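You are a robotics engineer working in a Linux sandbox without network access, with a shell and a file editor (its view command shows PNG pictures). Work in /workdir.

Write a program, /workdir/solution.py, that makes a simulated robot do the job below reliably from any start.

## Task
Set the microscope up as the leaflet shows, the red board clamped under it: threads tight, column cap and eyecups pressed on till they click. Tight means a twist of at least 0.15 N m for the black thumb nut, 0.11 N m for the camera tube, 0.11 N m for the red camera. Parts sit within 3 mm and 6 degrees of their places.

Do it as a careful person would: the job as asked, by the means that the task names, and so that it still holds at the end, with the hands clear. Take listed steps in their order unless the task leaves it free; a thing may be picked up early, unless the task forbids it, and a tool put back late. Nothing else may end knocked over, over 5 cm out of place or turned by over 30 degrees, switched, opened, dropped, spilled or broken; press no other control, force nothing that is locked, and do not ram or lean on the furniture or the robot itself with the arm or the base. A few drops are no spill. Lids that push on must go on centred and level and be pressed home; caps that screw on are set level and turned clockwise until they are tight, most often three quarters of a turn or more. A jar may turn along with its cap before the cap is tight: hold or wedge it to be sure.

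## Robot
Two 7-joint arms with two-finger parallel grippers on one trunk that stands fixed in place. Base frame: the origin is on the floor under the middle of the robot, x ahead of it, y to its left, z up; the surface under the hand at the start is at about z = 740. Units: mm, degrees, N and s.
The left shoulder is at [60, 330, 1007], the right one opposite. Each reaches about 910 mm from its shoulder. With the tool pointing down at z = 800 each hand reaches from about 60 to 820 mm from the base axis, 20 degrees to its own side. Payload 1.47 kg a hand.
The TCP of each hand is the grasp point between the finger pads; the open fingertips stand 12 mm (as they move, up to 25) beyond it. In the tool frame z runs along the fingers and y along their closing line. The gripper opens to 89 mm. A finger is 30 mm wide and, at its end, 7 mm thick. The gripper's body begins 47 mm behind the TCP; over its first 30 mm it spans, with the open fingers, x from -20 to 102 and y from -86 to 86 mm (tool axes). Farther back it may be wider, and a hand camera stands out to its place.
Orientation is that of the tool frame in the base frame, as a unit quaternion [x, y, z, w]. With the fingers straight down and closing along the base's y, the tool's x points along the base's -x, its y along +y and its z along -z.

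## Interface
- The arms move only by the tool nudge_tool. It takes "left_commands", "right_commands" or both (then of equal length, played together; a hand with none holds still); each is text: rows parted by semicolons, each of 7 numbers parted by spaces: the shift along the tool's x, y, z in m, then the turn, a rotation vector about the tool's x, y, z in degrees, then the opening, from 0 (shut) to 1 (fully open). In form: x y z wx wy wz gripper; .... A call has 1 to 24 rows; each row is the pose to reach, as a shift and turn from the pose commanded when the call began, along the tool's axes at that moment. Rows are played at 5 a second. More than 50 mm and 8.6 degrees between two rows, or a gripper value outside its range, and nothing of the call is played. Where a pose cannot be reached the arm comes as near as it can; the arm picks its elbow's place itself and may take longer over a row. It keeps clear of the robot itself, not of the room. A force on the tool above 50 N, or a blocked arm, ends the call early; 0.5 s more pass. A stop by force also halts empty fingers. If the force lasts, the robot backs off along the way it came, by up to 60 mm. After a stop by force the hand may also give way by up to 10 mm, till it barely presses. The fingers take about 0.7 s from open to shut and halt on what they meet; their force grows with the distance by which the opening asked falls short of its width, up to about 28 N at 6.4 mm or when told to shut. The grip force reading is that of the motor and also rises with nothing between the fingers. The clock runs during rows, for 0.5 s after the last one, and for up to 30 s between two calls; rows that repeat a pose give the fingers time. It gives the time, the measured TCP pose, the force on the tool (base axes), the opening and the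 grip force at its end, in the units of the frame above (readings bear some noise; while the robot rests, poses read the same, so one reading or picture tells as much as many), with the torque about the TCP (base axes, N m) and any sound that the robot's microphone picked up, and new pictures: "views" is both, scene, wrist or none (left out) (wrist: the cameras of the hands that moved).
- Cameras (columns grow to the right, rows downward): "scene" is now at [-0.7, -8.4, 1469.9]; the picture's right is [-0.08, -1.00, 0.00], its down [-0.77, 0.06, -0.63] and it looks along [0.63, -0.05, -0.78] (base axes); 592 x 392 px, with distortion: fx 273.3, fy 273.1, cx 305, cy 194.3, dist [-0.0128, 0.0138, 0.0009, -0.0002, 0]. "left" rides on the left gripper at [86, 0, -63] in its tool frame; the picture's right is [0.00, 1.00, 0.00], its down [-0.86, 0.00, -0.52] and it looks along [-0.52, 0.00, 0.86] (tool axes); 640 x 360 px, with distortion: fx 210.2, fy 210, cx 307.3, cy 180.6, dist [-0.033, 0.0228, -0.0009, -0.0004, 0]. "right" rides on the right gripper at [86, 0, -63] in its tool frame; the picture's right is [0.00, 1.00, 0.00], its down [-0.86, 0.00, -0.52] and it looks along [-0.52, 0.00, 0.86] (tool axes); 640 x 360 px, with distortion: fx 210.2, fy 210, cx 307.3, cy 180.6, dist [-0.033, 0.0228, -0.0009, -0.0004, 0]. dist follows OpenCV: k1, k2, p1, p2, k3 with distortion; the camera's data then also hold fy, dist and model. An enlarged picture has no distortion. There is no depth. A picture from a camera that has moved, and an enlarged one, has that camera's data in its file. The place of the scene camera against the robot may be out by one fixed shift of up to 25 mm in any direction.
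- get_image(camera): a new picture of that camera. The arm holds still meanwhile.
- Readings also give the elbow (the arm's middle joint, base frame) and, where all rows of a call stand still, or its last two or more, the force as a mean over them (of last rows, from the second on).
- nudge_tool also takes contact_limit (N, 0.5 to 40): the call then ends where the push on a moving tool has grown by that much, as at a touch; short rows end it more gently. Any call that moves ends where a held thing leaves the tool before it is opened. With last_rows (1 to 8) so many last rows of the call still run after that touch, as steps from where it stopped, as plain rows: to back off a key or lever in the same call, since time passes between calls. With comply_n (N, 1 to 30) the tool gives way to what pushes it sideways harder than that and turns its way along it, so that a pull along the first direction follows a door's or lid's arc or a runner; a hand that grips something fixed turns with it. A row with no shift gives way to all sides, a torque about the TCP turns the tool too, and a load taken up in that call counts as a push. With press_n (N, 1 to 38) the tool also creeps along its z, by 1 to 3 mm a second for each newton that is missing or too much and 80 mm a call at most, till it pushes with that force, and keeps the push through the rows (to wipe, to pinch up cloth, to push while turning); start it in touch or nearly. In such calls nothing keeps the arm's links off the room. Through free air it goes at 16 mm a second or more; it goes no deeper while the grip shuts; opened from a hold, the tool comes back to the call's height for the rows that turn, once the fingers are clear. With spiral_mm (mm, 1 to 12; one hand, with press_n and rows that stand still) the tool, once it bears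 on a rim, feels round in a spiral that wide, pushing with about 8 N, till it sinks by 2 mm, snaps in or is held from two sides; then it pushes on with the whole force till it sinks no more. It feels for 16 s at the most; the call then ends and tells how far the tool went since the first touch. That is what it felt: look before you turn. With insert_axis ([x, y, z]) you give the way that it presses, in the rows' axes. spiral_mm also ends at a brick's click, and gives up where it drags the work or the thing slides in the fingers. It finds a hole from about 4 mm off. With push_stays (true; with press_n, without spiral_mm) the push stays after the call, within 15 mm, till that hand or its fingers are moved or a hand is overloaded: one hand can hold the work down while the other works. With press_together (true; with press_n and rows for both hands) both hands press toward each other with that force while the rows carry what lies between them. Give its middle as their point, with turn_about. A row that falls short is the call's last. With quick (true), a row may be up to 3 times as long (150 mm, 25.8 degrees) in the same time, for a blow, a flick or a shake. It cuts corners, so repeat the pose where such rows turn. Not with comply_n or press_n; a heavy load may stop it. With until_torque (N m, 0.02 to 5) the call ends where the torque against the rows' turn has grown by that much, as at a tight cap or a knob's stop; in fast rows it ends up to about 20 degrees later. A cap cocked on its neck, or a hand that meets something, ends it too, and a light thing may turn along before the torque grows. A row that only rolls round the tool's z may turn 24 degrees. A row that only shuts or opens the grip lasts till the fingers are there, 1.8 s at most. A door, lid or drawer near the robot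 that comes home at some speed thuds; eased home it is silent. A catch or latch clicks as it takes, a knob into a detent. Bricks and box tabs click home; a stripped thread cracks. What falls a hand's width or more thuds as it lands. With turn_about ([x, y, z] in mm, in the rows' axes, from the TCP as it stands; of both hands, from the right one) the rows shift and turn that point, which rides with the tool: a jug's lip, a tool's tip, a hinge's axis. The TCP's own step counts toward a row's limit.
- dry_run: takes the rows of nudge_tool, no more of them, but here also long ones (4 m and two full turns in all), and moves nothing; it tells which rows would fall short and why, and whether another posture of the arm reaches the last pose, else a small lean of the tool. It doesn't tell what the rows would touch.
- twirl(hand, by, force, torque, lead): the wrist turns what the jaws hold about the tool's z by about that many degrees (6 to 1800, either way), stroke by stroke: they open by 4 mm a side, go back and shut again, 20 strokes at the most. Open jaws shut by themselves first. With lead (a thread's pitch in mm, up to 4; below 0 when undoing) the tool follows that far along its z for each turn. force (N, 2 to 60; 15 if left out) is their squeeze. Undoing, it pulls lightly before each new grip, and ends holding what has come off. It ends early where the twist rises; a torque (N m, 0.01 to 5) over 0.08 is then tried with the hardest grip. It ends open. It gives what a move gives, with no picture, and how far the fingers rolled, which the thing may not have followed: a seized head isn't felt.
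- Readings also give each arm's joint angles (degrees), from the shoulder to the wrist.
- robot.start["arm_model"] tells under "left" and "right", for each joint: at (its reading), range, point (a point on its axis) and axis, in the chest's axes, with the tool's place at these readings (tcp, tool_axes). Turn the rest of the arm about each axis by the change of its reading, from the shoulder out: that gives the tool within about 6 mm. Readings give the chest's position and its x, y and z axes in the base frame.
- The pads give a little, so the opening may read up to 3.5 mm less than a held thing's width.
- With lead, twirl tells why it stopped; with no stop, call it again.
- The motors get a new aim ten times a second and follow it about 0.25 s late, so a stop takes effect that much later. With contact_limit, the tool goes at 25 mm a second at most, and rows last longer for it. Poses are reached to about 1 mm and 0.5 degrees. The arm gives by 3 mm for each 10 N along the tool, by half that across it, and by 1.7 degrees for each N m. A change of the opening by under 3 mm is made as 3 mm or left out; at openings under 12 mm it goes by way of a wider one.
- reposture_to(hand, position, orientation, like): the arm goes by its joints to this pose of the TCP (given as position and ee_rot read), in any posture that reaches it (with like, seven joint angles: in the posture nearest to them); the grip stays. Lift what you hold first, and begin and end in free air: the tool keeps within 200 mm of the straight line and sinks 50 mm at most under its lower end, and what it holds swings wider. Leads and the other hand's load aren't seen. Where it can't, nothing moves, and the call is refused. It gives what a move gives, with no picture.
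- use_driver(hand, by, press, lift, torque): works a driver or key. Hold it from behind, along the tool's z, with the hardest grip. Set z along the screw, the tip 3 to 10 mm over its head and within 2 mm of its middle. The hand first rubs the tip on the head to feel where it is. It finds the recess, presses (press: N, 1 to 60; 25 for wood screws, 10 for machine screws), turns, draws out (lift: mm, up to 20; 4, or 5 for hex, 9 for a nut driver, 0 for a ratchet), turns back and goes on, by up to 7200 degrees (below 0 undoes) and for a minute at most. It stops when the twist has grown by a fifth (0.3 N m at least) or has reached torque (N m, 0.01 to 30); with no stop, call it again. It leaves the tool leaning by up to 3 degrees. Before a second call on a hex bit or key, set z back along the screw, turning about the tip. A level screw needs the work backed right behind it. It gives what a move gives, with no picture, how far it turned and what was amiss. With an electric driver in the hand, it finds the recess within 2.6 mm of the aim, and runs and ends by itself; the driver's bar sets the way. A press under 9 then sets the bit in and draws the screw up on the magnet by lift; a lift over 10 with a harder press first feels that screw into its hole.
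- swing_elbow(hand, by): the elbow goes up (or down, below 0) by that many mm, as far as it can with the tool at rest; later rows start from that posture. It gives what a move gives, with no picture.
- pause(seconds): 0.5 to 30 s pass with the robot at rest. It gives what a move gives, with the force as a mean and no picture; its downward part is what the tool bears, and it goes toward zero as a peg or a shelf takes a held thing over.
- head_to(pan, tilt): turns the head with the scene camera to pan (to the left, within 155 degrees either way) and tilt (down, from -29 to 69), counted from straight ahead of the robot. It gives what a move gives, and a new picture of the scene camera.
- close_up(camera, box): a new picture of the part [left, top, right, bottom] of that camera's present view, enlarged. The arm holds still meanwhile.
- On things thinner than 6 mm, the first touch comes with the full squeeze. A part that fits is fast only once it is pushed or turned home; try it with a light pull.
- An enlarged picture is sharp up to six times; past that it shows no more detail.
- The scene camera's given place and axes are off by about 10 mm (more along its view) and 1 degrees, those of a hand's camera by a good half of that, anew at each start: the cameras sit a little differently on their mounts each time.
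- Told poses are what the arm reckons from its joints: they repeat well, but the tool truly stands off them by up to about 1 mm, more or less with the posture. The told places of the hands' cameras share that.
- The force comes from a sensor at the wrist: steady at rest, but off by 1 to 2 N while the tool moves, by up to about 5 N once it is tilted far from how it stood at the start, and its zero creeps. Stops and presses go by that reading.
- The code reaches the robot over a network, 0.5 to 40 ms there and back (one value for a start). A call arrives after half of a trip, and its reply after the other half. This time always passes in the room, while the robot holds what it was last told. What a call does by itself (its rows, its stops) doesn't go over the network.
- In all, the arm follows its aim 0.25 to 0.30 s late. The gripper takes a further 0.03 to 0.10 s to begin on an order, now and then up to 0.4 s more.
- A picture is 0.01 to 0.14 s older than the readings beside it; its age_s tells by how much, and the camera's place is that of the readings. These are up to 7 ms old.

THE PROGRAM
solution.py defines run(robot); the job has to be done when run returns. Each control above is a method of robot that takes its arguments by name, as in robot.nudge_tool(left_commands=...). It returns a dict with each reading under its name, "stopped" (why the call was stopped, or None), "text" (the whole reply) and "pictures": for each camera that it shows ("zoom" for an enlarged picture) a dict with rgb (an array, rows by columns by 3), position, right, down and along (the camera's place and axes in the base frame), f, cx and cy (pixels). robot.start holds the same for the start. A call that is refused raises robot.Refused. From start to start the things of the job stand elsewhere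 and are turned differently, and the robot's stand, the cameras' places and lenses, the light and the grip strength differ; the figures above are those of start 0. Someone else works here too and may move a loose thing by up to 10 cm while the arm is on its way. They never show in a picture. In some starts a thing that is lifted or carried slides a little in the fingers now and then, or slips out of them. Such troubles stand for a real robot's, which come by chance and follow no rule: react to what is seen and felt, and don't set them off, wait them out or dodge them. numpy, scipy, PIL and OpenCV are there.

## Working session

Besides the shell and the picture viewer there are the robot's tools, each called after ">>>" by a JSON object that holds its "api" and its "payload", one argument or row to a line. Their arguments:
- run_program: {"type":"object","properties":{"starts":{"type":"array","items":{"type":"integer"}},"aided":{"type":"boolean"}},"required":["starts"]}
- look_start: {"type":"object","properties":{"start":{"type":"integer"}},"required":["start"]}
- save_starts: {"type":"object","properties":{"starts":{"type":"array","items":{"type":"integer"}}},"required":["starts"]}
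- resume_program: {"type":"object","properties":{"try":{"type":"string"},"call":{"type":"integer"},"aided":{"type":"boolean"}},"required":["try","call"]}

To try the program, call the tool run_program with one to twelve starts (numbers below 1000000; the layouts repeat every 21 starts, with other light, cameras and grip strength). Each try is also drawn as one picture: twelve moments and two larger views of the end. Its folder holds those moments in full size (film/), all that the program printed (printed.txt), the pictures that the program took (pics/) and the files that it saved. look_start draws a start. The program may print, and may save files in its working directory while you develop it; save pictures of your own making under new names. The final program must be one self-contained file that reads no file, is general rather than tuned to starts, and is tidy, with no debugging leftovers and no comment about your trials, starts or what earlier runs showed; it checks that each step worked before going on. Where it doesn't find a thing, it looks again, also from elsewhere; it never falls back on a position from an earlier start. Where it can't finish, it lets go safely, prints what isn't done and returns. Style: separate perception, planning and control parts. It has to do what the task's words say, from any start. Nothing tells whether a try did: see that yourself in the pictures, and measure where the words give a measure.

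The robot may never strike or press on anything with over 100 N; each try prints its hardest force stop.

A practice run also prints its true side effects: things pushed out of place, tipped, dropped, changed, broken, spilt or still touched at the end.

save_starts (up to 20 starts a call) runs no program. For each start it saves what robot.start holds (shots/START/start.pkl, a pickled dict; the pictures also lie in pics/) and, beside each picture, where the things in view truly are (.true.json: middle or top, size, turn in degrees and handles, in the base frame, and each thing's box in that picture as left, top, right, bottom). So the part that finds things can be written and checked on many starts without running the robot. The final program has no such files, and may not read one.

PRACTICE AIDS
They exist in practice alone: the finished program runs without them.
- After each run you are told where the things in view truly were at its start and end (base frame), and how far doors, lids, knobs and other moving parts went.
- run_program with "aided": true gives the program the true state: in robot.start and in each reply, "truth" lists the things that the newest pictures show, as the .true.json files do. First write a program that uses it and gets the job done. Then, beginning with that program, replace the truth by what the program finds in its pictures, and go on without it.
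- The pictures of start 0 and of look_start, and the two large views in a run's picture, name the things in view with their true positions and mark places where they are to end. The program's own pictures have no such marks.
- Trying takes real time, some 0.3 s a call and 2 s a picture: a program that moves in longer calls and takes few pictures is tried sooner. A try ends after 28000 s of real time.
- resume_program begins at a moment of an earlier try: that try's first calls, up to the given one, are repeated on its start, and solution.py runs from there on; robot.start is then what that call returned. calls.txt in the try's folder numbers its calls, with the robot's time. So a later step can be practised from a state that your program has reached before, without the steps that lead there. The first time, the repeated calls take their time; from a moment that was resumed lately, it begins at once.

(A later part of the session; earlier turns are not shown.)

```bash
cd /workdir/src; sed -n 381,730p 50_plan.py
```

```text
        free = np.isfinite(limb.strain(frames) + sum(crowding(frames))) | (np.arange(count) < 2)
        costs = np.where(free & free[:, None], lengths[:count, :count], np.inf)
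        if path := cheapest_path(costs * (1 if count == plain else 3), revise):
            return list(states[path])


# =====================================================================================
# Planning: which hand takes a thing how, and where it is put down on the way
# =====================================================================================

STROKE = 90


@dataclass(eq=False)
class Station:
    """A place of a thing: its like frames, its way out, and how far and how wide open the empty hand comes.

    A seat has its step, and a crowd of bodies that have yet to be set up before its turn comes.
    """
    frames: list
    way_out: np.ndarray
    standoff: float = 140.0
    gaps: tuple = (7.0, 3.5)
    cost: float = 0.0
    step: Step = None
    crowd: tuple = ()

    @property
    def stroke(self):
        return STROKE if self.step and self.step.twist else 0

    def sweeps(self, frames, tools, count):
        """The tool's frames along the empty hand's way, and along the way that it goes with the thing."""
        shares = np.linspace(0, 1, count) ** 2
        strokes = [frames @ turn(Z, -self.stroke * share) @ inverse(frames) @ tools
                   for share in np.linspace(1, 0, count, endpoint=False) if self.stroke]
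        return (np.array([tools @ shift(z=-self.standoff * share) for share in shares] + strokes),
                np.array([pose(self.way_out * share) @ tools for share in shares[::max(1, count // 6)]]
                         + [pose(self.way_out) @ tools]))


@dataclass(eq=False)
class Visit:
    """A hand's call at a station."""
    station: Station
    frame: np.ndarray
    tool: np.ndarray
    opening: float

    @property
    def hover(self):
        return self.tool @ shift(z=-self.station.standoff)

    @property
    def lifted(self):
        return moved(self.tool, self.station.way_out)


@dataclass
class Leg:
    thing: Thing
    limb: Limb
    grasp: Grasp
    pick: Visit
    put: Visit


def lying_station(thing):
    return Station([thing.frame @ spin for spin in thing.kind.turns], 40 * Z)


def seat_station(step, seat, crowd):
    spins = Kind('thread', None, Kind.ROUND).turns if step.twist else KINDS[step.kind].turns
    return Station([seat @ shift(z=step.drop) @ spin for spin in spins], seat[:3, 2] * (step.guided + 25),
                   standoff=60, gaps=(3.5,), step=step, crowd=crowd)


def spare_stations(thing, bodies, outline):
    """Free places on the table at which the thing can be put down to be taken anew."""
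    kind = thing.kind
    toppled = angle_between(thing.frame[:3, 2], Z) > 60
    rests = [rest for rest in kind.rests if rest[2, 2] > 0.99 or toppled and abs(rest[2, 2]) < 0.25][:3]
    spots = np.array(list(product(range(440, 761, 25), range(-500, 501, 25), [TABLE])), float)
    stations = []
    for rest in rests:
        upright = rest[2, 2] > 0.99
        for yaw in range(0, 360 // kind.symmetry if upright else 360, 30):
            frames = np.array([pose(spot) @ turn(Z, yaw) @ rest for spot in spots[:1]]).repeat(len(spots), axis=0)
            frames[:, :3, 3] += spots - spots[0]
            balls = spread_balls(frames, shape_balls(kind.shape, pose())[::3])
            room = np.minimum(clearance(balls, bodies, 70), inside(outline, balls).min(axis=1) + 5)
            worth = 3 * excess(-room, -70, -14) + np.abs(spots[:, 1]) / 600 + np.abs(spots[:, 0] - 500) / 400
            for _ in range(8 if upright else 3):
                best = worth.argmin()
                if np.isfinite(worth[best]):
                    stations.append(replace(lying_station(Thing(kind, frames[best])), cost=2.5 + worth[best] / 2))
                worth[np.linalg.norm(spots - spots[best], axis=1) < 110] = np.inf
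    return stations


@lru_cache(maxsize=None)
def suits(kind, grasp, opening):
    """Whether the open hand gets to the grasp, and shuts, without meeting the thing elsewhere."""
    way = np.array([grasp.tool @ shift(z=-back) for back in range(0, 61, 6)])
    thing = [Body(kind.shape, pose())]
    return (clearance(spread_balls(way, hand_balls(opening)), thing, 5).min() > 2
            and clearance(spread_balls(way[:1], hand_balls(grasp.width)), thing, 5).min() > -1.2)


class RouteSearch:
    """Finds the legs by which the hands bring a thing from the first station to the second, by way of others."""

    def __init__(self, thing, stations, holds, bodies):
        self.thing, self.kind, self.stations, self.holds, self.bodies = thing, thing.kind, stations, holds, bodies
        self.hopes, self.visits = [self.screen(station) for station in stations], {}
        self.costs = np.array([hopes.min(axis=1) for hopes in self.hopes])

    def screen(self, station):
        """The hopeful cost of each hold at each of the station's frames, by reach and by height over the table."""
        hopes = np.full((len(self.holds), len(station.frames)), np.inf)
        for limb, width in {(limb, grasp.width) for limb, grasp in self.holds}:
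            rows = [row for row, hold in enumerate(self.holds) if hold[0] is limb and hold[1].width == width]
            frames = np.tile(station.frames, (len(rows), 1, 1))
            tools = frames @ np.repeat([self.holds[row][1].tool for row in rows], len(station.frames), axis=0)
            costs = np.repeat([self.holds[row][1].cost / 2 + station.cost + 0.01 for row in rows], len(station.frames))
            clear = np.repeat([self.holds[row][1].firm or not station.step for row in rows], len(station.frames))
            clear &= tools[:, 2, 2] < -0.1
            clear[clear] = headroom(spread_balls(tools[clear], outer_balls(width))) > 1.2
            ways = np.concatenate(station.sweeps(frames[clear], tools[clear], 2))
            costs[clear] += limb.strain(ways).max(axis=0, initial=0)
            costs[clear] += np.where(np.ptp(limb.roll(ways)[1], axis=0) > 180, np.inf, 0)
            hopes[rows] = np.where(clear, costs, np.inf).reshape(len(rows), -1)
        return hopes

    def visit(self, station, limb, grasp, frame):
        """The visit with the opening that suits best, and what its closeness to other things costs."""
        tool = frame @ grasp.tool
        empty, laden = station.sweeps(frame, tool, 13)
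        best, bodies = (np.inf, None), [*self.bodies, *station.crowd]
        for rank, slack in enumerate(station.gaps):
            span = 2 * np.linalg.norm(self.kind.shape.hull[:, :2], axis=1).max() if station.stroke else grasp.width
            opening = round(min(span + 2 * slack, WIDEST), 1)
            least = np.inf if suits(self.kind, grasp, opening) else 0
            for frames, width in ((laden[:1], grasp.width), (empty, opening), (laden, grasp.width)):
                if least > 0.7:
                    balls = limb.balls(frames, hand_balls(width))
                    least = min(least, clearance(balls, bodies, 12).min(), 12 * (headroom(balls).min() > 1))
            cost = rank + 4 * excess(-least, -12, -0.7) ** 2
            if cost < best[0]:
                best = (cost, Visit(station, frame, tool, opening))
            if cost < 1:
                break
        return best

    def confirm(self, place, hold):
        """Replaces the hopeful cost of a hold at a station by the true one; gives the visit if that is no worse."""
        station, hopes, hope = self.stations[place], self.hopes[place][hold], self.costs[place, hold]
        while np.isfinite(hopes.min()) and (place, hold, hopes.argmin()) not in self.visits:
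            spin = hopes.argmin()
            cost, self.visits[place, hold, spin] = self.visit(station, *self.holds[hold], station.frames[spin])
            hopes[spin] += cost
        self.costs[place, hold] = hopes.min()
        return self.visits.get((place, hold, hopes.argmin())) if hopes.min() <= hope < np.inf else None

    def cheapest(self, fewest):
        """The cost of the route that seems cheapest, and its legs as rows of place, hold and next place."""
        best, routes, found = np.r_[0, np.full(len(self.stations) - 1, np.inf)], [[]] * len(self.stations), (np.inf, [])
        for count in range(1, 5):
            places = np.flatnonzero(best < found[0])
            if not len(places):
                break
            offers = best[places, None] + self.costs[places]
            arrivals = offers.min(axis=0) + self.costs
            holds, best = arrivals.argmin(axis=1), arrivals.min(axis=1)
            origins = places[offers[:, holds].argmin(axis=0)]
            routes = [routes[origin] + [(origin, hold, end)] for end, (origin, hold) in enumerate(zip(origins, holds))]
            if count >= fewest and best[1] < found[0]:
                found = (best[1], routes[1])
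            best[:2] = np.inf
        return found

    def shun(self, place, limb, tool):
        """Makes those of an arm's holds dearer that bring its tool to the station much as in this frame."""
        rows = [row for row, hold in enumerate(self.holds) if hold[0] is limb]
        tools = np.array([self.holds[row][1].tool for row in rows])
        for spin, frame in enumerate(self.stations[place].frames):
            self.hopes[place][rows, spin] += 3 * resemble(tools, inverse(frame) @ tool)
        self.costs[place] = self.hopes[place].min(axis=1)

    def route(self, fewest, passable):
        """The cost and the first leg of the cheapest route whose legs are all passable."""
        verdicts = {}
        while len(verdicts) < 30 and (found := self.cheapest(fewest))[1]:
            cost, links = found
            calls = sorted((place, hold) for origin, hold, end in links for place in (origin, end))
            if not all(self.confirm(place, hold) for place, hold in calls):
                continue
            legs = [Leg(self.thing, *self.holds[hold], self.confirm(origin, hold), self.confirm(end, hold))
                    for origin, hold, end in links]
            for leg, (origin, hold, end) in zip(legs, links):
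                if (leg.pick, leg.put) not in verdicts:
                    verdicts[leg.pick, leg.put] = passable(leg)
                if not verdicts[leg.pick, leg.put]:
                    self.hopes[origin][hold] = np.inf
                    self.shun(origin, leg.limb, leg.pick.tool)
                    self.shun(end, leg.limb, leg.put.tool)
                    break
            else:
                return cost, legs[0]
        return np.inf, None


# =====================================================================================
# Planning: what to do next
# =====================================================================================

SURVEY_LANES = {'left': (510, 300, 90), 'right': (-560, -340, -120)}
SURVEY_PATTERNS = ((0, 0, 0), (-40, 70, -22), (30, -40, 14))


class Planner:
    EASY = 10

    def __init__(self, limbs, scene):
        self.limbs, self.scene = limbs, scene

    def survey_frames(self, limb, pattern):
        """The tool's frames for pictures of its half of the table, moved outward where the microscope stands."""
        ahead, aside, yaw = SURVEY_PATTERNS[pattern % len(SURVEY_PATTERNS)] * np.array([1, limb.side, limb.side])
        lanes = SURVEY_LANES[limb.name]
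        for x, y, pitch in [(516, y, 0) for y in lanes] + [(685, y, 11) for y in lanes[::-1]]:
            attitude = turn(Z, yaw) @ turn(Y, -pitch) @ DOWN
            frames = np.array([shift(x + ahead, y + aside + limb.side * out, 1050) @ attitude
                               for out in (*range(0, 201, 25), -50, -100)])
            room = clearance(limb.balls(frames, hand_balls(WIDEST, 12)), self.scene.things, 40)
            yield from frames[np.isfinite(limb.strain(frames)) & (room > 30)][:1]

    def open_steps(self):
        return [step for step in STEPS if step.name not in self.scene.placed]

    def things_for(self, step):
        """The things that may serve for a step, the one on its own side first."""
        things = self.scene.loose(KINDS[step.kind])
        return sorted(things, key=lambda thing: thing.centre[1], reverse=not step.name.startswith('right'))

    def goal_of(self, step):
        seats, crowd = {name: thing.frame for name, thing in self.scene.placed.items()}, []
        for earlier in self.open_steps():
            seats[earlier.name] = seats[earlier.parent] @ earlier.seat
            if earlier is step:
                return seat_station(step, seats[step.name], tuple(crowd))
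            crowd.append(Body(KINDS[earlier.kind].shape, seats[earlier.name]))

    def passable(self, leg, bodies):
        """Whether there are ways to the thing, on with it and home again, and whether the arm copes with them."""
        limb, pick, put, shape = leg.limb, leg.pick, leg.put, leg.thing.shape
        laden = np.vstack([hand_balls(leg.grasp.width, 12), shape_balls(shape, inverse(leg.grasp.tool))])
        stroke = put.frame @ turn(Z, -put.station.stroke) @ leg.grasp.tool
        parts = ((limb.home, pick.hover, hand_balls(WIDEST, 12), [Body(shape, pick.frame)], [pick.tool]),
                 (pick.lifted, put.lifted, laden, [], [put.tool, stroke, put.tool]),
                 (put.hover, limb.home, hand_balls(put.opening, 12), [Body(shape, put.frame)], []))
        states = []
        for start, end, balls, more, then in parts:
            way = find_way(limb, start, end, balls, [*bodies, *more])
            if way is None:
                return False
            states += [*way, *map(limb.state, then)]
        return limb.copes(limb.along(states, 40, 7), bodies)

    def route(self, thing, stations, bodies, fewest=1):
        """The cost and the first leg of the best route of a thing from where it lies to the first station."""
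        source, goal = lying_station(thing), stations[0]
        if np.linalg.norm(thing.frame[:3, 3] - goal.frames[0][:3, 3]) < 15:
            source = replace(source, way_out=goal.way_out, standoff=100)
        holds = [(limb, grasp) for limb in self.limbs for grasp in grasps_of(thing.kind)]
        return RouteSearch(thing, [source, *stations], holds, bodies).route(fewest, lambda leg: self.passable(leg, bodies))

    def first_leg(self, thing, step, bodies):
        """How to move the thing next: to its seat or, if that is hard or not yet due, to a better place."""
        goal, due = self.goal_of(step), step is self.open_steps()[0]
        routes = [self.route(thing, [goal], bodies) if due else (np.inf, None)]
        if routes[0][0] > self.EASY:
            spares = spare_stations(thing, [*self.scene.things, *goal.crowd], self.scene.outline)
            routes.append(self.route(thing, [goal, *(replace(spare, crowd=goal.crowd) for spare in spares)], bodies, 2))
        return min(routes, key=lambda route: route[0])[1]

    def next_leg(self, step):
        """The next leg toward a step: of a thing of its kind or, where that is hemmed in, of a neighbour."""
        things = self.things_for(step)
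        for thing in things:
            if leg := self.first_leg(thing, step, self.scene.others(thing)):
                return leg
        for thing in things:
            later = [(other, later) for later in self.open_steps()[1:] for other in self.things_for(later)[:1]]
            for other, its_step in sorted(later, key=lambda item: item[0].distance([thing.centre])[0])[:3]:
                if self.first_leg(thing, step, self.scene.others(thing, other)):
                    return self.first_leg(other, its_step, self.scene.others(other))

    def is_urgent(self, step):
        """Whether the thing for a later step should be moved now, as the microscope will be in the way by then."""
        steps, goal = self.open_steps(), self.goal_of(step)
        gone = [thing for earlier in steps[:steps.index(step)] for thing in self.things_for(earlier)[:1]]
        for thing in self.things_for(step)[:1]:
            bodies = self.scene.others(thing, *gone)
            cost = self.route(thing, [goal], [*bodies, *goal.crowd])[0]
            return cost > self.EASY and (np.isinf(cost) or cost > self.route(thing, [goal], bodies)[0] + 1)
        return False

    def early_leg(self, step):
        for thing in self.things_for(step)[:1]:
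            return self.first_leg(thing, step, self.scene.others(thing))

    def viewpoint(self, thing, limbs, shunned=None):
        """An arm, and a free frame of its tool from which the thing is in open view, and not as from the shunned eye."""
        frames = np.array([pose(thing.centre) @ turn(Z, yaw) @ turn(Y, 180 - lean) @ shift(z=-thing.shape.radius - 85)
                           for yaw in range(0, 360, 20) for lean in range(-30, 61, 15)])
        eyes, others, offers = (frames @ HAND_CAMERA)[:, :3, 3], self.scene.others(thing), []
        points = carry(thing.frame, probe_of(thing.shape, 50).points[:3].T)
        for limb in limbs:
            room = clearance(limb.balls(frames, hand_balls(WIDEST, 12)), self.scene.things, 30)
            costs = limb.strain(frames) + 2 * excess(-room, -30, -10)
            if shunned is not None:
                costs += 6 * unit(eyes - thing.centre) @ unit(shunned - thing.centre)
            for index in np.argsort(costs)[:min(12, np.isfinite(costs).sum())]:
                hidden = np.any([other.hides(points, eyes[index]) for other in others], axis=0).mean()
                offers.append((costs[index] + 8 * hidden, limb, frames[index]))
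        for _, limb, frame in sorted(offers, key=lambda offer: offer[0]):
            way = find_way(limb, limb.home, frame, hand_balls(WIDEST, 12), self.scene.things)
            if way and limb.copes(limb.along(way, 40, 7), self.scene.things):
                return limb, frame
        return None, None

    def rechecked(self, leg, visit):
        """The visit anew for the leg's grasp and the visit's frame, if it is still in reach and free."""
        station = replace(visit.station, frames=[visit.frame])
        search = RouteSearch(leg.thing, [station], [(leg.limb, leg.grasp)], self.scene.others(leg.thing))
        return search.confirm(0, 0) or search.confirm(0, 0)

    def pressing_frame(self, limb, thing, opening, near):
        """The tool's frame that sets the lowest edges of its fingertips on the middle of the thing's top."""
        top = thing.frame @ shift(z=thing.shape.hull[:, 2].max() + 3.9)
        poses = list(product(range(0, 360, 15), range(-40, 41, 10)))
        frames = np.array([top @ turn(Z, spin) @ turn(Y, 180 + lean) @ shift(12 * np.sign(lean), 0, 3.9 - fingertip(opening))
                           for spin, lean in poses])
        ways = np.array([pose(thing.frame[:3, 2] * height) @ frames for height in (-4, 12, 30)])
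        costs = limb.strain(ways).max(axis=0) + np.abs(poses)[:, 1] / 8 + np.abs(limb.roll(frames)[1] - limb.roll(near)[1]) / 200
        for way in ways:
            room = clearance(limb.balls(way, hand_balls(opening)), self.scene.others(thing), 12)
            costs += 2 * excess(-room, -12, -0.7) ** 2
        return frames[costs.argmin()] if np.isfinite(costs.min()) else None
```

```bash
cd /workdir/src; cat 60_control.py
```

```text
# =====================================================================================
# Control: one hand, with its camera and its senses
# =====================================================================================

class Trouble(Exception):
    """Something went otherwise than planned."""


class Slip(Trouble):
    """The fingers have lost what they held."""


def surroundings(body, margin):
    """Points round the body, as far as the margin from it."""
    points = carry(body.frame, body.shape.hull)
    return np.vstack([points + margin * side * axis for side in SIDES for axis in (X, Y, Z)])


def square(frame, reach):
    return carry(frame, [(x * reach, y * reach, 0) for x, y in CORNERS])


class Hand:
    """The aim is where the tool would be without a load; the rows of a call count from there."""

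    MOST_ROWS, SWING, GIVE = 24, 7.0, np.array([0.15, 0.15, 0.3])

    def __init__(self, robot, limb):
        self.robot, self.limb, self.name = robot, limb, limb.name
        self.read(robot.start)
        self.camera = Camera(robot.start['pictures'][self.name], self.frame)
        self.aim, self.opening, self.clicked = self.frame, WIDEST, False
        self.load = self.held = None

    def read(self, reply):
        def reading(name):
            return np.array(reply[f'{self.name}_{name}'], float)
        self.frame = pose(reading('position'), Rotation.from_quat(reading('ee_rot')).as_matrix())
        self.force, self.torque, self.width = reading('wrist_force'), reading('ft_torque'), float(reading('grip_width'))
        self.stopped, self.text = reply['stopped'], reply['text']

    def nudge(self, frames, **options):
        twists = [twist_of(inverse(self.aim) @ frame) / (1000, 1000, 1000, 1, 1, 1) for frame in frames]
        rows = ';'.join(' '.join(f'{value:.5f}' for value in (*twist, self.opening / WIDEST)) for twist in twists)
        try:
            self.read(self.robot.nudge_tool(**{f'{self.name}_commands': rows}, **options))
        except self.robot.Refused as refusal:
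            raise Trouble(f'a move was refused: {refusal}') from None
        heard = self.text.partition('heard:')[2].partition('\n')[0]
        self.clicked |= 'snap' in heard or 'click' in heard
        if self.load:
            self.load.frame = self.frame @ self.held
            if self.width < 1.5 or 'left the tool' in self.text:
                self.aim, self.load = self.frame, None
                raise Slip('it slipped out of the fingers')

    def play(self, frames, loaded=False, **options):
        """Sends the tool through the frames; tells whether it got to the last without a stop."""
        while len(frames):
            frames = [*self.steps(self.aim, frames[0], 48, 8.5), *frames[1:]]
            part, frames = frames[:self.MOST_ROWS], frames[self.MOST_ROWS:]
            self.nudge(part, **options)
            distance, angle = gap(part[-1], self.frame)
            if self.stopped or 'press_n' in options or distance > (15 if loaded else 2) or angle > 3:
                self.aim = self.frame
            else:
                self.aim = part[-1] if loaded else blend(part[-1], self.frame, 0.5)
            if self.stopped or distance > 15:
                return False
        return True

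    @staticmethod
    def steps(start, end, stride, swing=SWING):
        distance, angle = gap(start, end)
        count = int(max(distance / stride, angle / swing)) + 1
        return [blend(start, end, (k + 1) / count) for k in range(count)]

    def glide(self, target, stride=30.0, **options):
        done = self.play(self.steps(self.aim, target, stride), **options)
        return self.glide(target, stride, **options) if 'left the tool' in self.text else done

    def travel(self, target, bodies):
        """Takes the tool, with what it holds, to the target round the bodies."""
        balls = hand_balls(round(max(self.opening, self.width)), 12)
        if self.load:
            balls = np.vstack([balls, shape_balls(self.load.shape, self.held)])
        states = find_way(self.limb, self.aim, target, balls, [body for body in bodies if body is not self.load])
        if states is None:
            raise Trouble('there is no free way')
        if not self.play(self.limb.along(states, 30 if self.load else 40, self.SWING)):
            self.limb.shunned.append(target)
            raise Trouble('the arm did not get there')

    def take_posture(self, frame):
        """Goes to the frame by the joints, so that the elbow ends up and out."""
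        with suppress(self.robot.Refused):
            self.read(self.robot.reposture_to(
                hand=self.name, position=frame[:3, 3].tolist(), like=Joints.HOME.tolist(),
                orientation=Rotation.from_matrix(frame[:3, :3]).as_quat().tolist()))
            self.aim = self.frame

    def set_opening(self, opening):
        self.opening, self.load = float(np.clip(opening, 0, WIDEST)), None
        self.play([self.aim], loaded=True)

    def push(self, direction, newtons, rows, **options):
        """Creeps along the direction till the tool pushes with this force."""
        self.play([self.aim] * rows, press_n=newtons, insert_axis=(direction @ self.aim[:3, :3]).tolist(), **options)

    def bend(self, free):
        """How far the arm is bent by the force that has come on top of the free one."""
        return self.aim[:3, :3] @ (self.GIVE * ((self.force - free) @ self.aim[:3, :3]))

    def bear(self, force):
        """Moves by as much as the arm has to bend for the force on the tool to become this."""
        self.play([moved(self.aim, self.bend(force))] * 3, loaded=True)

    def relax(self, free):
        """Gives way till the tool no longer pushes."""
        for _ in range(3):
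            if np.linalg.norm(self.force - free) > 4:
                self.bear(free)
        self.aim = self.frame

    def moment_about(self, frame):
        """The torque (N m) on the tool about the frame's z."""
        return (self.torque + np.cross(self.frame[:3, 3] - frame[:3, 3], self.force) / 1000) @ frame[:3, 2]

    def view(self, box):
        picture = self.robot.close_up(camera=self.name, box=[int(round(side)) for side in box])['pictures']['zoom']
        return View(picture, self.camera, self.width)

    def view_of(self, points):
        return self.view(self.camera.box_round(carry(inverse(self.frame), points)))


# =====================================================================================
# Control: moves that go by feel
# =====================================================================================

def lower(hand, target, axis, guided, beyond=3.5):
    """Lowers the tool along the axis till it bears, slowly where it may touch; gives its height over the target."""
    heights = sorted({*np.arange(guided + 3, guided - 4, -1.2), *np.linspace(guided - 4, 3, 8 * (guided > 12)),
                      *np.arange(min(3, guided - 4), -beyond, -1.0)}, reverse=True)
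    hand.glide(moved(target, axis * (guided + 5)), stride=12)
    hand.play([moved(target, axis * height) for height in heights], contact_limit=5)
    return (hand.frame - target)[:3, 3] @ axis


def insert(hand, target, axis, step, free):
    """Takes the held thing down its guide, feeling round where it sticks; tells whether it got as far as it can go."""
    enough = 3.5 if not (step.twist or step.press) else min(step.guided + 2, 9.5)
    left = lower(hand, target, axis, step.guided, 3.5 if step.drop else 5)
    for _ in range(4 * (step.guided > 3)):
        if left < enough - 1:
            break
        bend = hand.bend(free)
        hand.glide(moved(hand.aim, bend - axis * (bend @ axis)))
        hand.push(-axis, 10, 3, spiral_mm=4)
        hand.relax(free)
        before, left = left, (hand.frame - target)[:3, 3] @ axis
        if left > before - 1.5:
            break
    return left < enough


def press(hand, target, axis, line):
    """Sets the fingertips down along the axis and presses against the line, harder and harder, till something clicks."""
    free = hand.force
    lower(hand, target, axis, 9)
    for newtons in (10, 15, 20, 24, 28, 32, 35, 38, 40, 41, 42, 42):
        if not hand.clicked and gap(hand.frame, target)[0] < 11:
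            hand.bear(free + newtons * line)
    hand.relax(free)
    hand.glide(moved(target, 30 * axis), stride=10)


class Screwing:
    """Runs a held thing down its thread stroke by stroke, and tightens it in small turns."""

    NUDGE, SLACK, DRAG = 3.0, 0.06, 0.12

    def __init__(self, hand, step, visit, free):
        self.hand, self.step, self.visit, self.free = hand, step, visit, free
        self.thing, self.tool, self.width = hand.load, inverse(hand.held), hand.width
        self.start, self.angle = hand.aim @ hand.held, 0.0
        self.idles, self.twists = [], [0.0] * 3

    def turn_to(self, angle, **options):
        angles = np.linspace(self.angle, angle, int(abs(angle - self.angle) / 8.2) + 2)[1:]
        done = self.hand.play([self.start @ turn(Z, -each) @ self.tool for each in angles], loaded=True, **options)
        self.angle = angle if done else -twist_of(inverse(self.start) @ self.hand.aim @ inverse(self.tool))[5]
        return done

    def centre(self):
        """Shifts the axis to where the fingers feel it."""
        across = self.hand.bend(self.free) @ self.start[:3, :3] * (1, 1, 0)
        self.start = self.start @ pose(0.7 * across.clip(-1, 1))

    def regrip(self):
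        """Goes back for another stroke, noting what the sensor reads with open fingers at both its ends."""
        hand = self.hand
        hand.set_opening(self.visit.opening)
        if self.angle < STROKE - 20:
            self.turn_to(STROKE)
        at_end, height = hand.moment_about(self.start), carry(inverse(self.visit.frame), self.start[:3, 3])[2]
        self.start = self.start @ shift(z=-self.step.lead * STROKE / 360 * (height > -1.5))
        self.turn_to(0)
        self.idles.append((hand.moment_about(self.start), at_end))
        self.free = hand.force
        hand.set_opening(0)
        if hand.width < self.width - 4:
            raise Slip('it is no longer on its thread')
        self.centre()

    def feel(self):
        """The twist (N m) with which the thing resists, as the median of the last readings."""
        idle = np.interp(self.angle, (0, STROKE), np.mean(self.idles[-5:], axis=0))
        self.twists.append(self.hand.moment_about(self.start) - idle)
        return np.median(self.twists[-3:])

    def run(self):
        """Turns till the twist is well over what is asked, or stays level as the fingers slip; gives that twist."""
        strokes, careful = int(360 / STROKE * (self.step.guided / self.step.lead + 2)), 0
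        self.turn_to(STROKE, until_torque=0.15)
        self.regrip()
        for _ in range(strokes + 400):
            if self.angle > STROKE - 1:
                if len(self.idles) > strokes:
                    break
                self.regrip()
            if careful:
                self.turn_to(min(self.angle + self.NUDGE, STROKE))
            elif not self.turn_to(STROKE, until_torque=0.1):
                careful = 6
            twist = self.feel()
            self.thing.frame = self.start @ turn(Z, -self.angle)
            if twist > 1.5 * self.step.twist:
                return twist
            if np.sum(np.greater(self.twists[-30:], self.DRAG)) >= 24:
                return np.median(self.twists[-15:])
            careful = 5 if twist > self.SLACK or self.twists[-1] > 1.5 * self.SLACK else max(careful - 1, 0)
            if not careful:
                self.centre()
        return 0.0
```

```bash
cd /workdir/src; cat 70_job.py
```

```text
# =====================================================================================
# Control: the job
# =====================================================================================

SURVEY_BOX, FINGER_BOXES = (125, 0, 489, 205), ((70, 195, 300, 324), (315, 195, 545, 324))


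class Job:
    def __init__(self, robot):
        arms, chest = robot.start['arm_model'], robot.start['chest position']
        limbs = [Limb(name, Joints(arms[name], chest)) for name in ('left', 'right')]
        self.hands, self.scene = {limb.name: Hand(robot, limb) for limb in limbs}, Scene()
        self.planner = Planner(limbs, self.scene)
        self.leg, self.surveys, self.doubts = None, 0, []

    # ----- looking

    def go_home(self, hand):
        """Brings an empty hand home: round the things if it can, else upward and then by its joints."""
        if gap(hand.frame, hand.limb.home)[0] > 20:
            for _ in range(4):
                with suppress(Trouble):
                    hand.travel(hand.limb.home, self.scene.things)
                    break
                hand.glide(moved(hand.aim, 40 * Z), stride=10, contact_limit=15)
            hand.take_posture(hand.limb.home)

    def survey_views(self, boxes=()):
        """Pictures of the whole table, each time from other places, and of the boxes in each hand's first view."""
        views, extras = [], []
        for hand in self.hands.values():
            hand.opening = WIDEST
            for index, frame in enumerate(self.planner.survey_frames(hand.limb, self.surveys)):
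                with suppress(Trouble):
                    hand.travel(frame, self.scene.things)
                extras += [hand.view(box) for box in boxes if index == 0]
                views.append(hand.view(SURVEY_BOX))
            self.go_home(hand)
        self.surveys += 1
        return views, extras

    def wanted(self):
        return [KINDS[step.kind] for step in self.planner.open_steps()]

    def first_survey(self):
        for hand in self.hands.values():
            self.go_home(hand)
        views = []
        for _ in SURVEY_PATTERNS:
            more, finger_views = self.survey_views(() if self.scene.placed else FINGER_BOXES)
            views += more
            if not self.scene.placed:
                self.scene.find_fixtures(views, finger_views)
            if self.scene.placed and (self.scene.find_loose(self.wanted(), views) or self.surveys > 1):
                return
        raise Trouble('the base is not found')

    def look_at(self, thing, limbs, shunned=None):
        """A close view of the thing from a place of its own, as a list that is empty if there is no such place."""
        limb, frame = self.planner.viewpoint(thing, limbs, shunned)
        if limb is None:
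            return []
        hand = self.hands[limb.name]
        hand.opening = WIDEST
        hand.travel(frame, self.scene.things)
        return [hand.view_of(surroundings(thing, 15))]

    def inspect(self, step):
        """Looks closely at the things for a step that have been seen only from afar."""
        for thing in set(self.planner.things_for(step)) - self.scene.sighted:
            views = self.look_at(thing, self.planner.limbs)
            if views and not self.scene.refit(thing, views):
                self.scene.things.remove(thing)
            for hand in self.hands.values():
                self.go_home(hand)

    def locate(self, hand, view, mouth, parent):
        """Fits the microscope, and the parent on it, to a close view and to a wide one round the mouth of a seat."""
        views = [view, hand.view_of(square(mouth, 130))]
        if not self.scene.refit_stand(views):
            raise Trouble('the microscope is not where it was')
        if parent != 'base':
            things = [self.scene.placed[name] for name in family(parent) if name in self.scene.placed]
            self.scene.refit_placed(things, views, (0.8, 0.3))

    def sight(self, hand, points=()):
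        """Looks how the held thing sits in the fingers; gives the view, which also shows the points."""
        thing = hand.load
        view = hand.view_of(np.vstack([surroundings(thing, 6), *points]))
        thing.frame = view.tool @ hand.held
        if not self.scene.refit_held(thing, view) and thing.kind.soft:
            raise Slip('it is not in the fingers')
        hand.held = inverse(view.tool) @ thing.frame
        return view

    def check(self, hand, thing, step):
        """Looks, if need be from two places, whether the thing sits on its seat."""
        parent, eye = self.scene.placed[step.parent], None
        felt = level_with(inverse(parent.frame) @ thing.frame, step.seat)
        for play in ((1.5, 0.8), (3, 2.5)):
            views = [hand.view_of(surroundings(thing, 15))] if eye is None else self.look_at(thing, [hand.limb], eye)
            for view in views:
                self.locate(hand, view, thing.frame, step.parent)
                seat, thing.frame, eye = parent.frame @ step.seat, parent.frame @ felt, view.eye
                if step.twist:
                    seat = seat @ turn(Z, heading(thing.frame[:3, 0] @ seat[:3, :3]))
                support = self.scene.refit_placed([thing], views, play)
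                distance, angle = thing.kind.apart(thing.frame, seat)
                across = thing.kind.apart(level_with(thing.frame, seat), seat)[0]
                if support > Guess.FAIR and distance < 5 and angle < 6 and (across < 2.7 or not step.drop):
                    return
        raise Trouble('it does not sit in its place')

    # ----- handling

    def approach(self, plan, step):
        """Brings a hand close over a thing, looking at it on the way; gives the leg that is to follow."""
        leg, last, views = None, None, []
        for _ in range(5):
            leg = leg or plan(step)
            if leg is None:
                self.clear_hands()
                self.inspect(step)
                leg = plan(step)
            if leg is None:
                raise Trouble('it is not found, or no hand can take it')
            if last and last.limb is not leg.limb:
                self.go_home(self.hands[last.limb.name])
            hand, thing, views = self.hands[leg.limb.name], leg.thing, views[-1:] * bool(last and last.thing is leg.thing)
            hand.opening, last = WIDEST if leg.pick.station.standoff > 120 else leg.pick.opening, leg
            hand.travel(leg.pick.hover, self.scene.things)
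            for back in (None, 65):
                if back:
                    hand.opening = leg.pick.opening
                    hand.glide(leg.pick.tool @ shift(z=-back))
                views.append(hand.view_of(surroundings(thing, 6 if back else 20)))
                if not self.scene.refit(thing, views):
                    self.scene.things.remove(thing)
                    raise Trouble('it is not where it was')
                frame = thing.kind.nearest(thing.frame, leg.pick.frame)
                visit = gap(frame, leg.pick.frame)[0] < 15 and self.planner.rechecked(leg, replace(leg.pick, frame=frame))
                leg = visit and replace(leg, pick=visit)
                if not leg:
                    break
            else:
                return leg
        raise Trouble('no grasp holds up to a close look')

    def pick(self, hand, leg):
        visit, thing = leg.pick, leg.thing
        hand.opening, near = visit.opening, visit.tool @ shift(z=-4)
        hand.glide(visit.tool @ shift(z=-35))
        deepest = visit.tool @ shift(z=0 if leg.grasp.firm else 1.8)
        hand.play(hand.steps(hand.aim, near, 4) + hand.steps(near, deepest, 1.2), contact_limit=6)
        if gap(hand.frame, visit.tool)[0] > 3:
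            hand.limb.shunned.append(visit.tool)
            raise Trouble('the fingers met something')
        hand.set_opening(0.76 * leg.grasp.width if thing.kind.soft else 0)
        if not thing.kind.soft and abs(hand.width - leg.grasp.width) > 5:
            hand.limb.shunned.append(visit.tool)
            raise Trouble('the fingers did not get hold of it')
        off = twist_of(inverse(hand.frame) @ visit.tool) * (1, 0, 1, 0, 1, 0)
        hand.load, hand.held = thing, frame_of(off) @ inverse(leg.grasp.tool)
        if not hand.glide(visit.lifted, stride=5, contact_limit=18):
            hand.glide(visit.tool, stride=5, contact_limit=18)
            hand.load = None
            raise Trouble('it does not come free')

    def release(self, hand, visit):
        hand.set_opening(visit.opening)
        hand.glide(hand.aim @ shift(z=-min(visit.station.standoff, 100)), stride=15)

    def put_down(self, hand, visit):
        thing = hand.load
        hand.travel(visit.lifted, self.scene.things)
        self.sight(hand)
        lower(hand, visit.frame @ inverse(hand.held), unit(visit.station.way_out), 8, 5)
        thing.frame = visit.frame
        self.release(hand, visit)

    def seat(self, hand, leg):
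        """Brings the held thing onto its seat, as far as it goes without force; gives the force on the free tool."""
        visit, step = leg.put, leg.put.station.step
        parent = self.scene.placed[step.parent]
        place = inverse(parent.frame) @ visit.frame
        hand.travel(visit.lifted, self.scene.things)
        for _ in range(3):
            mouth = parent.frame @ place @ shift(z=step.guided)
            self.locate(hand, self.sight(hand, square(mouth, 20)), mouth, step.parent)
            frame, grasp, free = parent.frame @ place, replace(leg.grasp, tool=inverse(hand.held)), hand.force
            slid = np.greater(gap(grasp.tool, leg.grasp.tool), (4, 5)).any()
            if slid and not self.planner.rechecked(replace(leg, grasp=grasp), replace(visit, frame=frame)):
                raise Trouble('it has slid too far in the fingers')
            target, axis = frame @ grasp.tool, frame[:3, 2]
            if insert(hand, target, axis, step, free) and hand.width > grasp.width - 5:
                return free
            hand.glide(moved(hand.aim, axis * (step.guided + 25 - (hand.aim - target)[:3, 3] @ axis)), stride=8)
        raise Trouble('it does not go in')

    def seat_of(self, step):
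        return self.scene.placed[step.parent].frame @ step.seat

    def install(self, hand, leg):
        thing, visit, step = leg.thing, leg.put, leg.put.station.step
        hand.clicked, doubt = False, None
        free = self.seat(hand, leg)
        if step.twist and Screwing(hand, step, replace(visit, frame=self.seat_of(step)), free).run() < step.twist:
            doubt = f'{step.name}: may not be tight'
        if step.press:
            hand.push(-visit.frame[:3, 2], 8, 5)
        if not step.twist:
            hand.relax(free - 5 * visit.frame[:3, 2] * (step.drop > 0))
        self.release(hand, visit)
        for _ in range(2 * bool(step.press)):
            if not hand.clicked:
                self.press_home(hand, thing, step)
        if step.press and not hand.clicked:
            doubt = f'{step.name}: no click was heard'
        if doubt or not (step.twist or step.press):
            self.check(hand, thing, step)
        thing.frame = level_with(thing.frame, self.seat_of(step))
        self.scene.placed[step.name] = thing
        self.doubts += [doubt] * bool(doubt)

    def press_home(self, hand, thing, step):
        """Presses along the thing's axis, slanting toward the microscope's middle plane so as not to twist it."""
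        seat, base = self.seat_of(step), self.scene.placed['base'].frame
        thing.frame = level_with(thing.frame, seat)
        target = self.planner.pressing_frame(hand.limb, thing, step.press, hand.frame)
        if target is None:
            raise Trouble('there is no room to press it')
        hand.opening = step.press
        hand.travel(moved(target, 30 * seat[:3, 2]), self.scene.things)
        press(hand, target, seat[:3, 2], unit(seat[:3, 2] + base[:3, 1] * (inverse(base) @ seat)[1, 3] / 150))
        hand.opening = 60
        hand.glide(hand.aim @ shift(z=-30))

    def move(self, plan, step):
        """Does the leg that the plan gives, and brings the hand home."""
        self.leg = leg = self.approach(plan, step)
        hand = self.hands[leg.limb.name]
        try:
            self.pick(hand, leg)
            if leg.put.station.step:
                self.install(hand, leg)
            else:
                self.put_down(hand, leg.put)
        except Slip:
            self.lose(hand, leg)
            raise
        self.go_home(hand)

    # ----- troubles

    def lose(self, hand, leg):
        """Forgets where a thing that has slipped is, unless it can only have gone down its guide."""
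        thing, step, hand.load = leg.thing, leg.put.station.step, None
        off = carry(inverse(leg.put.frame), thing.frame[:3, 3])
        if step and np.hypot(*off[:2]) < 5 and off[2] < step.guided:
            thing.frame = leg.put.frame @ shift(z=-step.drop)
        elif thing in self.scene.things:
            self.scene.things.remove(thing)

    def clear(self, hand):
        """Puts back what the hand holds, and brings it home."""
        for _ in range(3):
            try:
                if hand.load:
                    self.put_down(hand, self.leg.pick)
                elif gap(hand.frame, hand.limb.home)[0] > 20:
                    hand.set_opening(hand.width + 9)
                    hand.glide(hand.aim @ shift(z=-50), stride=10, contact_limit=15)
                return self.go_home(hand)
            except Slip:
                self.lose(hand, self.leg)
            except Trouble:
                hand.glide(moved(hand.aim, 40 * Z), stride=10, contact_limit=15)

    def clear_hands(self):
        for hand in self.hands.values():
            self.clear(hand)

    def persist(self, action, step, tries):
        """Tries an action for a step; after each trouble clears the hands and looks over the table anew."""
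        for left in reversed(range(tries)):
            try:
                return action(step)
            except Trouble as trouble:
                print(f'{step.name}: {trouble}')
                self.clear_hands()
                if not left:
                    raise
                views, _ = self.survey_views()
                self.scene.refit_stand(views)
                self.scene.find_loose(self.wanted(), views)

    # ----- the steps

    def fetch_early(self, step):
        if self.planner.early_leg(step):
            self.move(self.planner.early_leg, step)

    def set_up(self, step):
        for _ in range(6):
            if step.name not in self.scene.placed:
                self.move(self.planner.next_leg, step)
        if step.name not in self.scene.placed:
            raise Trouble('it does not get to its seat')

    def do(self, step):
        urgent = self.planner.open_steps()[1:] if step.kind == 'arm' else []
        for _ in range(2):
            urgent = [later for later in urgent if self.planner.is_urgent(later)]
            for later in urgent[::-1]:
                with suppress(Trouble):
                    self.persist(self.fetch_early, later, 3)
            urgent = [later for later in urgent if not self.scene.sighted & set(self.planner.things_for(later)[:1])]
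        self.persist(self.set_up, step, 6)
        for limb in self.planner.limbs:
            limb.shunned.clear()


def run(robot):
    job = Job(robot)
    try:
        job.first_survey()
        for step in STEPS:
            job.do(step)
    except Trouble as trouble:
        print(f'Stopped: {trouble}.')
    undone = [step.name for step in job.planner.open_steps()] + job.doubts
    print('Not done: ' + '; '.join(undone) if undone else 'The microscope is set up.')
```

```bash
cd /workdir/dev; cat harness.py; cat build.py; ls /workdir /workdir/tries 2>/dev/null | head -40
```

```text
# ---------------- development harness (not part of the final program) ----------------
import pickle as _pk, base64 as _b64, time as _tm, traceback as _tb, zlib as _z
np.set_printoptions(precision=1, suppress=True, linewidth=200)
class _Dev:
    limit = 6000; n = 0; replies = []; states = {}; shots = []; f = None; t0 = _tm.time(); job = None; npic = 0; quiet = False; hush = False
def say(*a):
    if _Dev.f: _print(*a, file=_Dev.f, flush=True)
def _v(a, k=1): return '(' + ' '.join('%.*f' % (k, x) for x in a) + ')'
class _Rec:
    def __init__(s, robot): s.robot = robot; s.start = robot.start; s.Refused = robot.Refused
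    def __getattr__(s, name):
        def call(**k):
            _Dev.n += 1
            try: r = getattr(s.robot, name)(**k)
            except s.Refused as e:
                _Dev.replies.append((name, k, str(e))); say('  #%d REFUSED' % _Dev.n, name, e); raise
            q = dict(r); q['pictures'] = {c: {a: b for a, b in p.items() if a != 'rgb'} for c, p in r.get('pictures', {}).items()}
            _Dev.replies.append((name, k, q))
            if name == 'close_up':
                _Dev.npic += 1; r['pictures']['zoom']['index'] = _Dev.npic - 1
            h = k.get('hand') or ('left' if 'left_commands' in k else 'right' if 'right_commands' in k else None)
            if h and h + '_position' in r and not _Dev.hush:
                extra = [l for l in r['text'].split('\n') if l and not l.startswith(('left_', 'right_', 'time', 'chest', 'head pan')) and 'joints allow' not in l and ('hardest press' not in l or l != getattr(_Dev, 'hard', '') and not setattr(_Dev, 'hard', l))]
                opts = {a: b for a, b in k.items() if not a.endswith('commands') and a not in ('hand', 'position', 'orientation', 'like', 'insert_axis')}
                say('  #%d t%.0f %s %s%s p%s F%s T%s w%.1f g%.0f %s %s' % (_Dev.n, r['time'], name[:5], h[0], k.get(h + '_commands', '').count(';') + 1, _v(r[h + '_position']), _v(r[h + '_wrist_force']), _v(r[h + '_ft_torque'], 2), r[h + '_grip_width'], r[h + '_grip_force'], opts or '', ' | '.join(extra).replace('the force on the tool changed by as much as was asked; the commanded pose now lies on the row\'s line, as far along as the tool got', 'TOUCH')[:400]))
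            return r
        return call
def _state(job):
    sc = job.scene
    return dict(n=_Dev.n, npic=_Dev.npic, things=[(t.kind.name, t.frame.tolist()) for t in sc.things], placed={k: sc.things.index(t) for k, t in sc.placed.items()}, outline=sc.outline.tolist(),
                hands=[dict(mount=h.camera.mount.tolist(), colour=h.camera.table_colour.tolist(), aim=h.aim.tolist(), opening=h.opening, offset=h.camera.offset.tolist(), focal=h.camera.focal, middle=h.camera.middle.tolist()) for h in job.hands.values()], surveys=job.surveys)
def _restore(job, st):
    sc = job.scene; sc.things = [Thing(KINDS[n], np.array(f)) for n, f in st['things']]; sc.placed = {k: sc.things[i] for k, i in st['placed'].items()}; sc.outline = np.array(st['outline'])
    for h, d in zip(job.hands.values(), st['hands']):
        h.camera.mount[:] = d['mount']; h.camera.table_colour = np.array(d['colour']); h.aim = np.array(d['aim']); h.opening = d['opening']; h.camera.offset = np.array(d['offset']); h.camera.focal = d['focal']; h.camera.middle = np.array(d['middle'])
    _Dev.n = st['n']; job.surveys = st.get('surveys', 1)
_vinit = View.__init__
def _vi(s, picture, *a):
    _vinit(s, picture, *a); s.index = picture.get('index'); s.meta = ({**{k: v for k, v in picture.items() if k != 'rgb'}, 'position': s.told[:3, 3]}, a[1])
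View.__init__ = _vi
_fit = fit_edges
def fit_edges(*a, **k):
    _Dev.q = _fit(*a, **k); _Dev.qs.append(_Dev.q); return _Dev.q
_Dev.qs = []
def _shot(tag, views, things, prior=None):
    for v in views: _Dev.shots.append(dict(tag=tag, n=_Dev.n, index=v.index, meta=v.meta, mount=v.mount.copy(), colour=v.camera.table_colour, prior=prior, things=[(t.kind.name, t.frame.copy()) for t in things], others=[(t.kind.name, t.frame.copy()) for t in _Dev.job.scene.others(*things)]))
def _wrap(cls, name):
    def deco(f):
        if not hasattr(cls, name): return
        old = getattr(cls, name)
        def new(*a, **k):
            _Dev.qs = []; return f(old, *a, **k)
        setattr(cls, name, new)
    return deco
def _qs(): return 'q' + _v(_Dev.qs[-9:], 2)
@_wrap(Scene, 'refit')
def _(old, s, thing, views):
    f = thing.frame.copy(); r = old(s, thing, views); _shot('lie ' + thing.kind.name, views[-1:], [thing], (f, len(views)))
    say(' refit', thing.kind.name, r, _v(thing.centre), 'tilt %.1f' % angle_between(thing.frame[:3, 2], Z), 'd', _v(thing.centre - carry(f, thing.shape.centre)), 'a%.1f' % thing.kind.apart(f, thing.frame)[1], _qs(), 'shot', len(_Dev.shots) - 1); return r
@_wrap(Scene, 'refit_held')
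def _(old, s, thing, view):
    f = thing.frame.copy(); r = old(s, thing, view); _shot('held ' + thing.kind.name, [view], [thing], f)
    say(' held', r, _v(twist_of(inverse(view.tool) @ thing.frame @ inverse(f) @ view.tool)), _qs(), 'shot', len(_Dev.shots) - 1); return r
@_wrap(Scene, 'refit_stand')
def _(old, s, views):
    r = old(s, views); _shot('stand', views, list(s.placed.values()))
    say(' stand', r, 'base', _v(twist_of(s.placed['base'].frame)), _qs(), 'shot', len(_Dev.shots) - 1); return r
@_wrap(Scene, 'refit_placed')
def _(old, s, things, views, play):
    thing = things[0]; f = thing.frame.copy(); r = old(s, things, views, play); _shot('placed', views[-1:] if play[0] > 2 else views[:1], things, f)
    say(' placed', thing.kind.name, _v(twist_of(inverse(f) @ thing.frame)), _qs(), 'shot', len(_Dev.shots) - 1); return r
_ti = Trouble.__init__
def _tinit(s, *a): _ti(s, *a); say(' !! TROUBLE', *a); 0
Trouble.__init__ = _tinit
_print = print
def print(*a): _print(_Dev.n, *a)
_Dev.step = ''
@_wrap(Scene, 'find_loose')
def _(old, s, kinds, views):
    t = _tm.time(); r = old(s, kinds, views); _shot('survey', views, s.things)
    say(' survey %.0fs' % (_tm.time() - t), r, len(s.things), '; '.join('%s%s t%.0f' % (t.kind.name, _v(t.centre, 0), angle_between(t.frame[:3, 2], Z)) for t in s.things if t not in s.placed.values()), 'shot', len(_Dev.shots) - 1)
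    say(' mounts', [_v(twist_of(h.camera.mount), 2) for h in _Dev.job.hands.values()]); return r
def _desc(l):
    def v(x):
        s = l.limb.state(x.tool); return '(%d,%d,%d l%d r%d o%d)' % (*x.frame[:3, 3], np.hypot(*s[3:5]), l.limb.roll(x.tool)[1], x.opening)
    return '%s w%d g%d/%.1f %s>%s' % (l.limb.name, l.grasp.width, angle_between(l.grasp.tool[:3, 2], -Z), l.grasp.cost, v(l.pick), v(l.put))
@_wrap(Planner, 'first_leg')
def _(old, s, thing, *a, **k):
    t = _tm.time(); r = old(s, thing, *a, **k); say(' plan %.1fs' % (_tm.time() - t), thing.kind.name, r and _desc(r)); return r
_lower = lower
def lower(*a):
    r = _lower(*a); say(' lower left %.1f' % r); return r
_insert = insert
def insert(hand, target, axis, *a):
    r = _insert(hand, target, axis, *a); say(' insert', r, _v(hand.frame[:3, 3] - target[:3, 3])); return r
@_wrap(Screwing, 'run')
def _(old, s):
    _Dev.hush = True; s.log = []; n = _Dev.n; z = s.start.copy()
    r = None
    try: r = old(s); return r
    finally:
        _Dev.hush = False; say(' screw', r and round(r, 3), 'idle', _v(np.mean(s.idles[-5:] or [[0]], axis=0), 2), 'calls %d-%d' % (n, _Dev.n), 'strokes', len(s.log), 'angle %.0f' % s.angle, 'went', _v(carry(inverse(z), s.start[:3, 3])), 'twists', ' '.join('%.0f' % (100 * t) for t in s.twists[-50:]), 'F', ' '.join(s.log[:2] + s.log[-3:]))
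@_wrap(Screwing, 'regrip')
def _(old, s):
    s.log.append(_v(s.hand.force - s.free, 0)); return old(s)
@_wrap(Job, 'check')
def _(old, s, hand, thing, step):
    def rel(): seat = s.seat_of(step); return _v(twist_of(inverse(seat) @ thing.kind.nearest(thing.frame, seat)))
    felt = rel()
    try: return old(s, hand, thing, step)
    finally: say(' check', 'felt', felt, 'seen', rel(), 'at', _v(thing.centre))
@_wrap(Job, 'do')
def _(old, s, step):
    if step.name in s.scene.placed: return True
    _Dev.step = step.name; _Dev.states.setdefault(step.name, _state(s)); say('== %s  call %d  real %.0fs' % (step.name, _Dev.n, _tm.time() - _Dev.t0))
    if step.name == UNTIL: raise SystemExit
    try: return old(s, step)
    finally: _truth(s)
def _truth(job):
    robot = job.hands['left'].robot
    if 'truth' not in robot.start: return
    T = robot.get_image(camera='scene')['truth']; T = T['things'] if isinstance(T, dict) else T; b = job.scene.placed['base'].frame
    say(' TRUTH', '; '.join('%s %g,%g,%g y%g t%g' % (t['name'].split()[-1], *t['centre'], t.get('yaw', 0), t.get('tilt', 0)) for t in T if abs(t['centre'][0] - b[0, 3] - 20) < 115 and abs(t['centre'][1] - b[1, 3]) < 115))
@_wrap(Job, '__init__')
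def _(old, s, robot):
    old(s, robot); _Dev.job = s
@_wrap(Job, 'first_survey')
def _(old, s):
    return _restore(s, STATE) if STATE else old(s)
_run = run
def run(robot):
    if not _Dev.f: _Dev.f = open('log.txt', 'w')
    import faulthandler, signal
    faulthandler.dump_traceback_later(_Dev.limit + 300, exit=True, file=_Dev.f)
    def _late(*a): say('WATCHDOG', ''.join(_tb.format_stack()[-8:])); raise SystemExit
    with suppress(Exception): signal.signal(signal.SIGALRM, _late); signal.alarm(_Dev.limit)
    rec = _Rec(robot); start = dict(robot.start)
    if STATE: start['pictures'] = {n: dict(f=210, cx=320, cy=180, position=np.zeros(3)) for n in ('left', 'right')}; rec.start = start
    try: _run(rec)
    except SystemExit: pass
    except Exception: say(_tb.format_exc()); print(_tb.format_exc()[-300:])
    finally:
        faulthandler.cancel_dump_traceback_later()
        with suppress(Exception): signal.alarm(0)
        start['pictures'] = {c: {a: b for a, b in p.items() if a != 'rgb'} for c, p in start['pictures'].items()}
        if not _Dev.quiet: _pk.dump(dict(start=start, replies=_Dev.replies, states=_Dev.states, shots=_Dev.shots, resumed=STATE), open('rec.pkl', 'wb'))
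        print('calls', _Dev.n, 'placed', len(_Dev.job.scene.placed) - 1, 'real %.0fs' % (_tm.time() - _Dev.t0))
"""build.py final | build.py dev [until=STEP] [from=RUN_DIR_PREFIX:STEP] [extra=FILE]"""
import sys,glob,pickle
src=''.join(open(f).read() for f in sorted(glob.glob('/workdir/src/*.py')))
if sys.argv[1]=='dev':
    o=dict(a.split('=',1) for a in sys.argv[2:]); st=None
    if 'from' in o:
        r,step=o['from'].split(':'); d=glob.glob('/workdir/runs/%s*'%r)[0]
        st=pickle.load(open(d+'/rec.pkl','rb'))['states'][step]; print('resume try',d.split('/')[-1],'call',st['n'])
    src+='\nUNTIL=%r\nSTATE=%r\nSKIP=%r\n'%(o.get('until'),st,o.get('skip','').split(','))+open('/workdir/dev/harness.py').read()
    if 'extra' in o: src+=open(o['extra']).read()
open('/workdir/solution.py','w').write(src); compile(src,'solution.py','exec')
/workdir:
dev
pics
runs
shots
solution.py
src
start0
```

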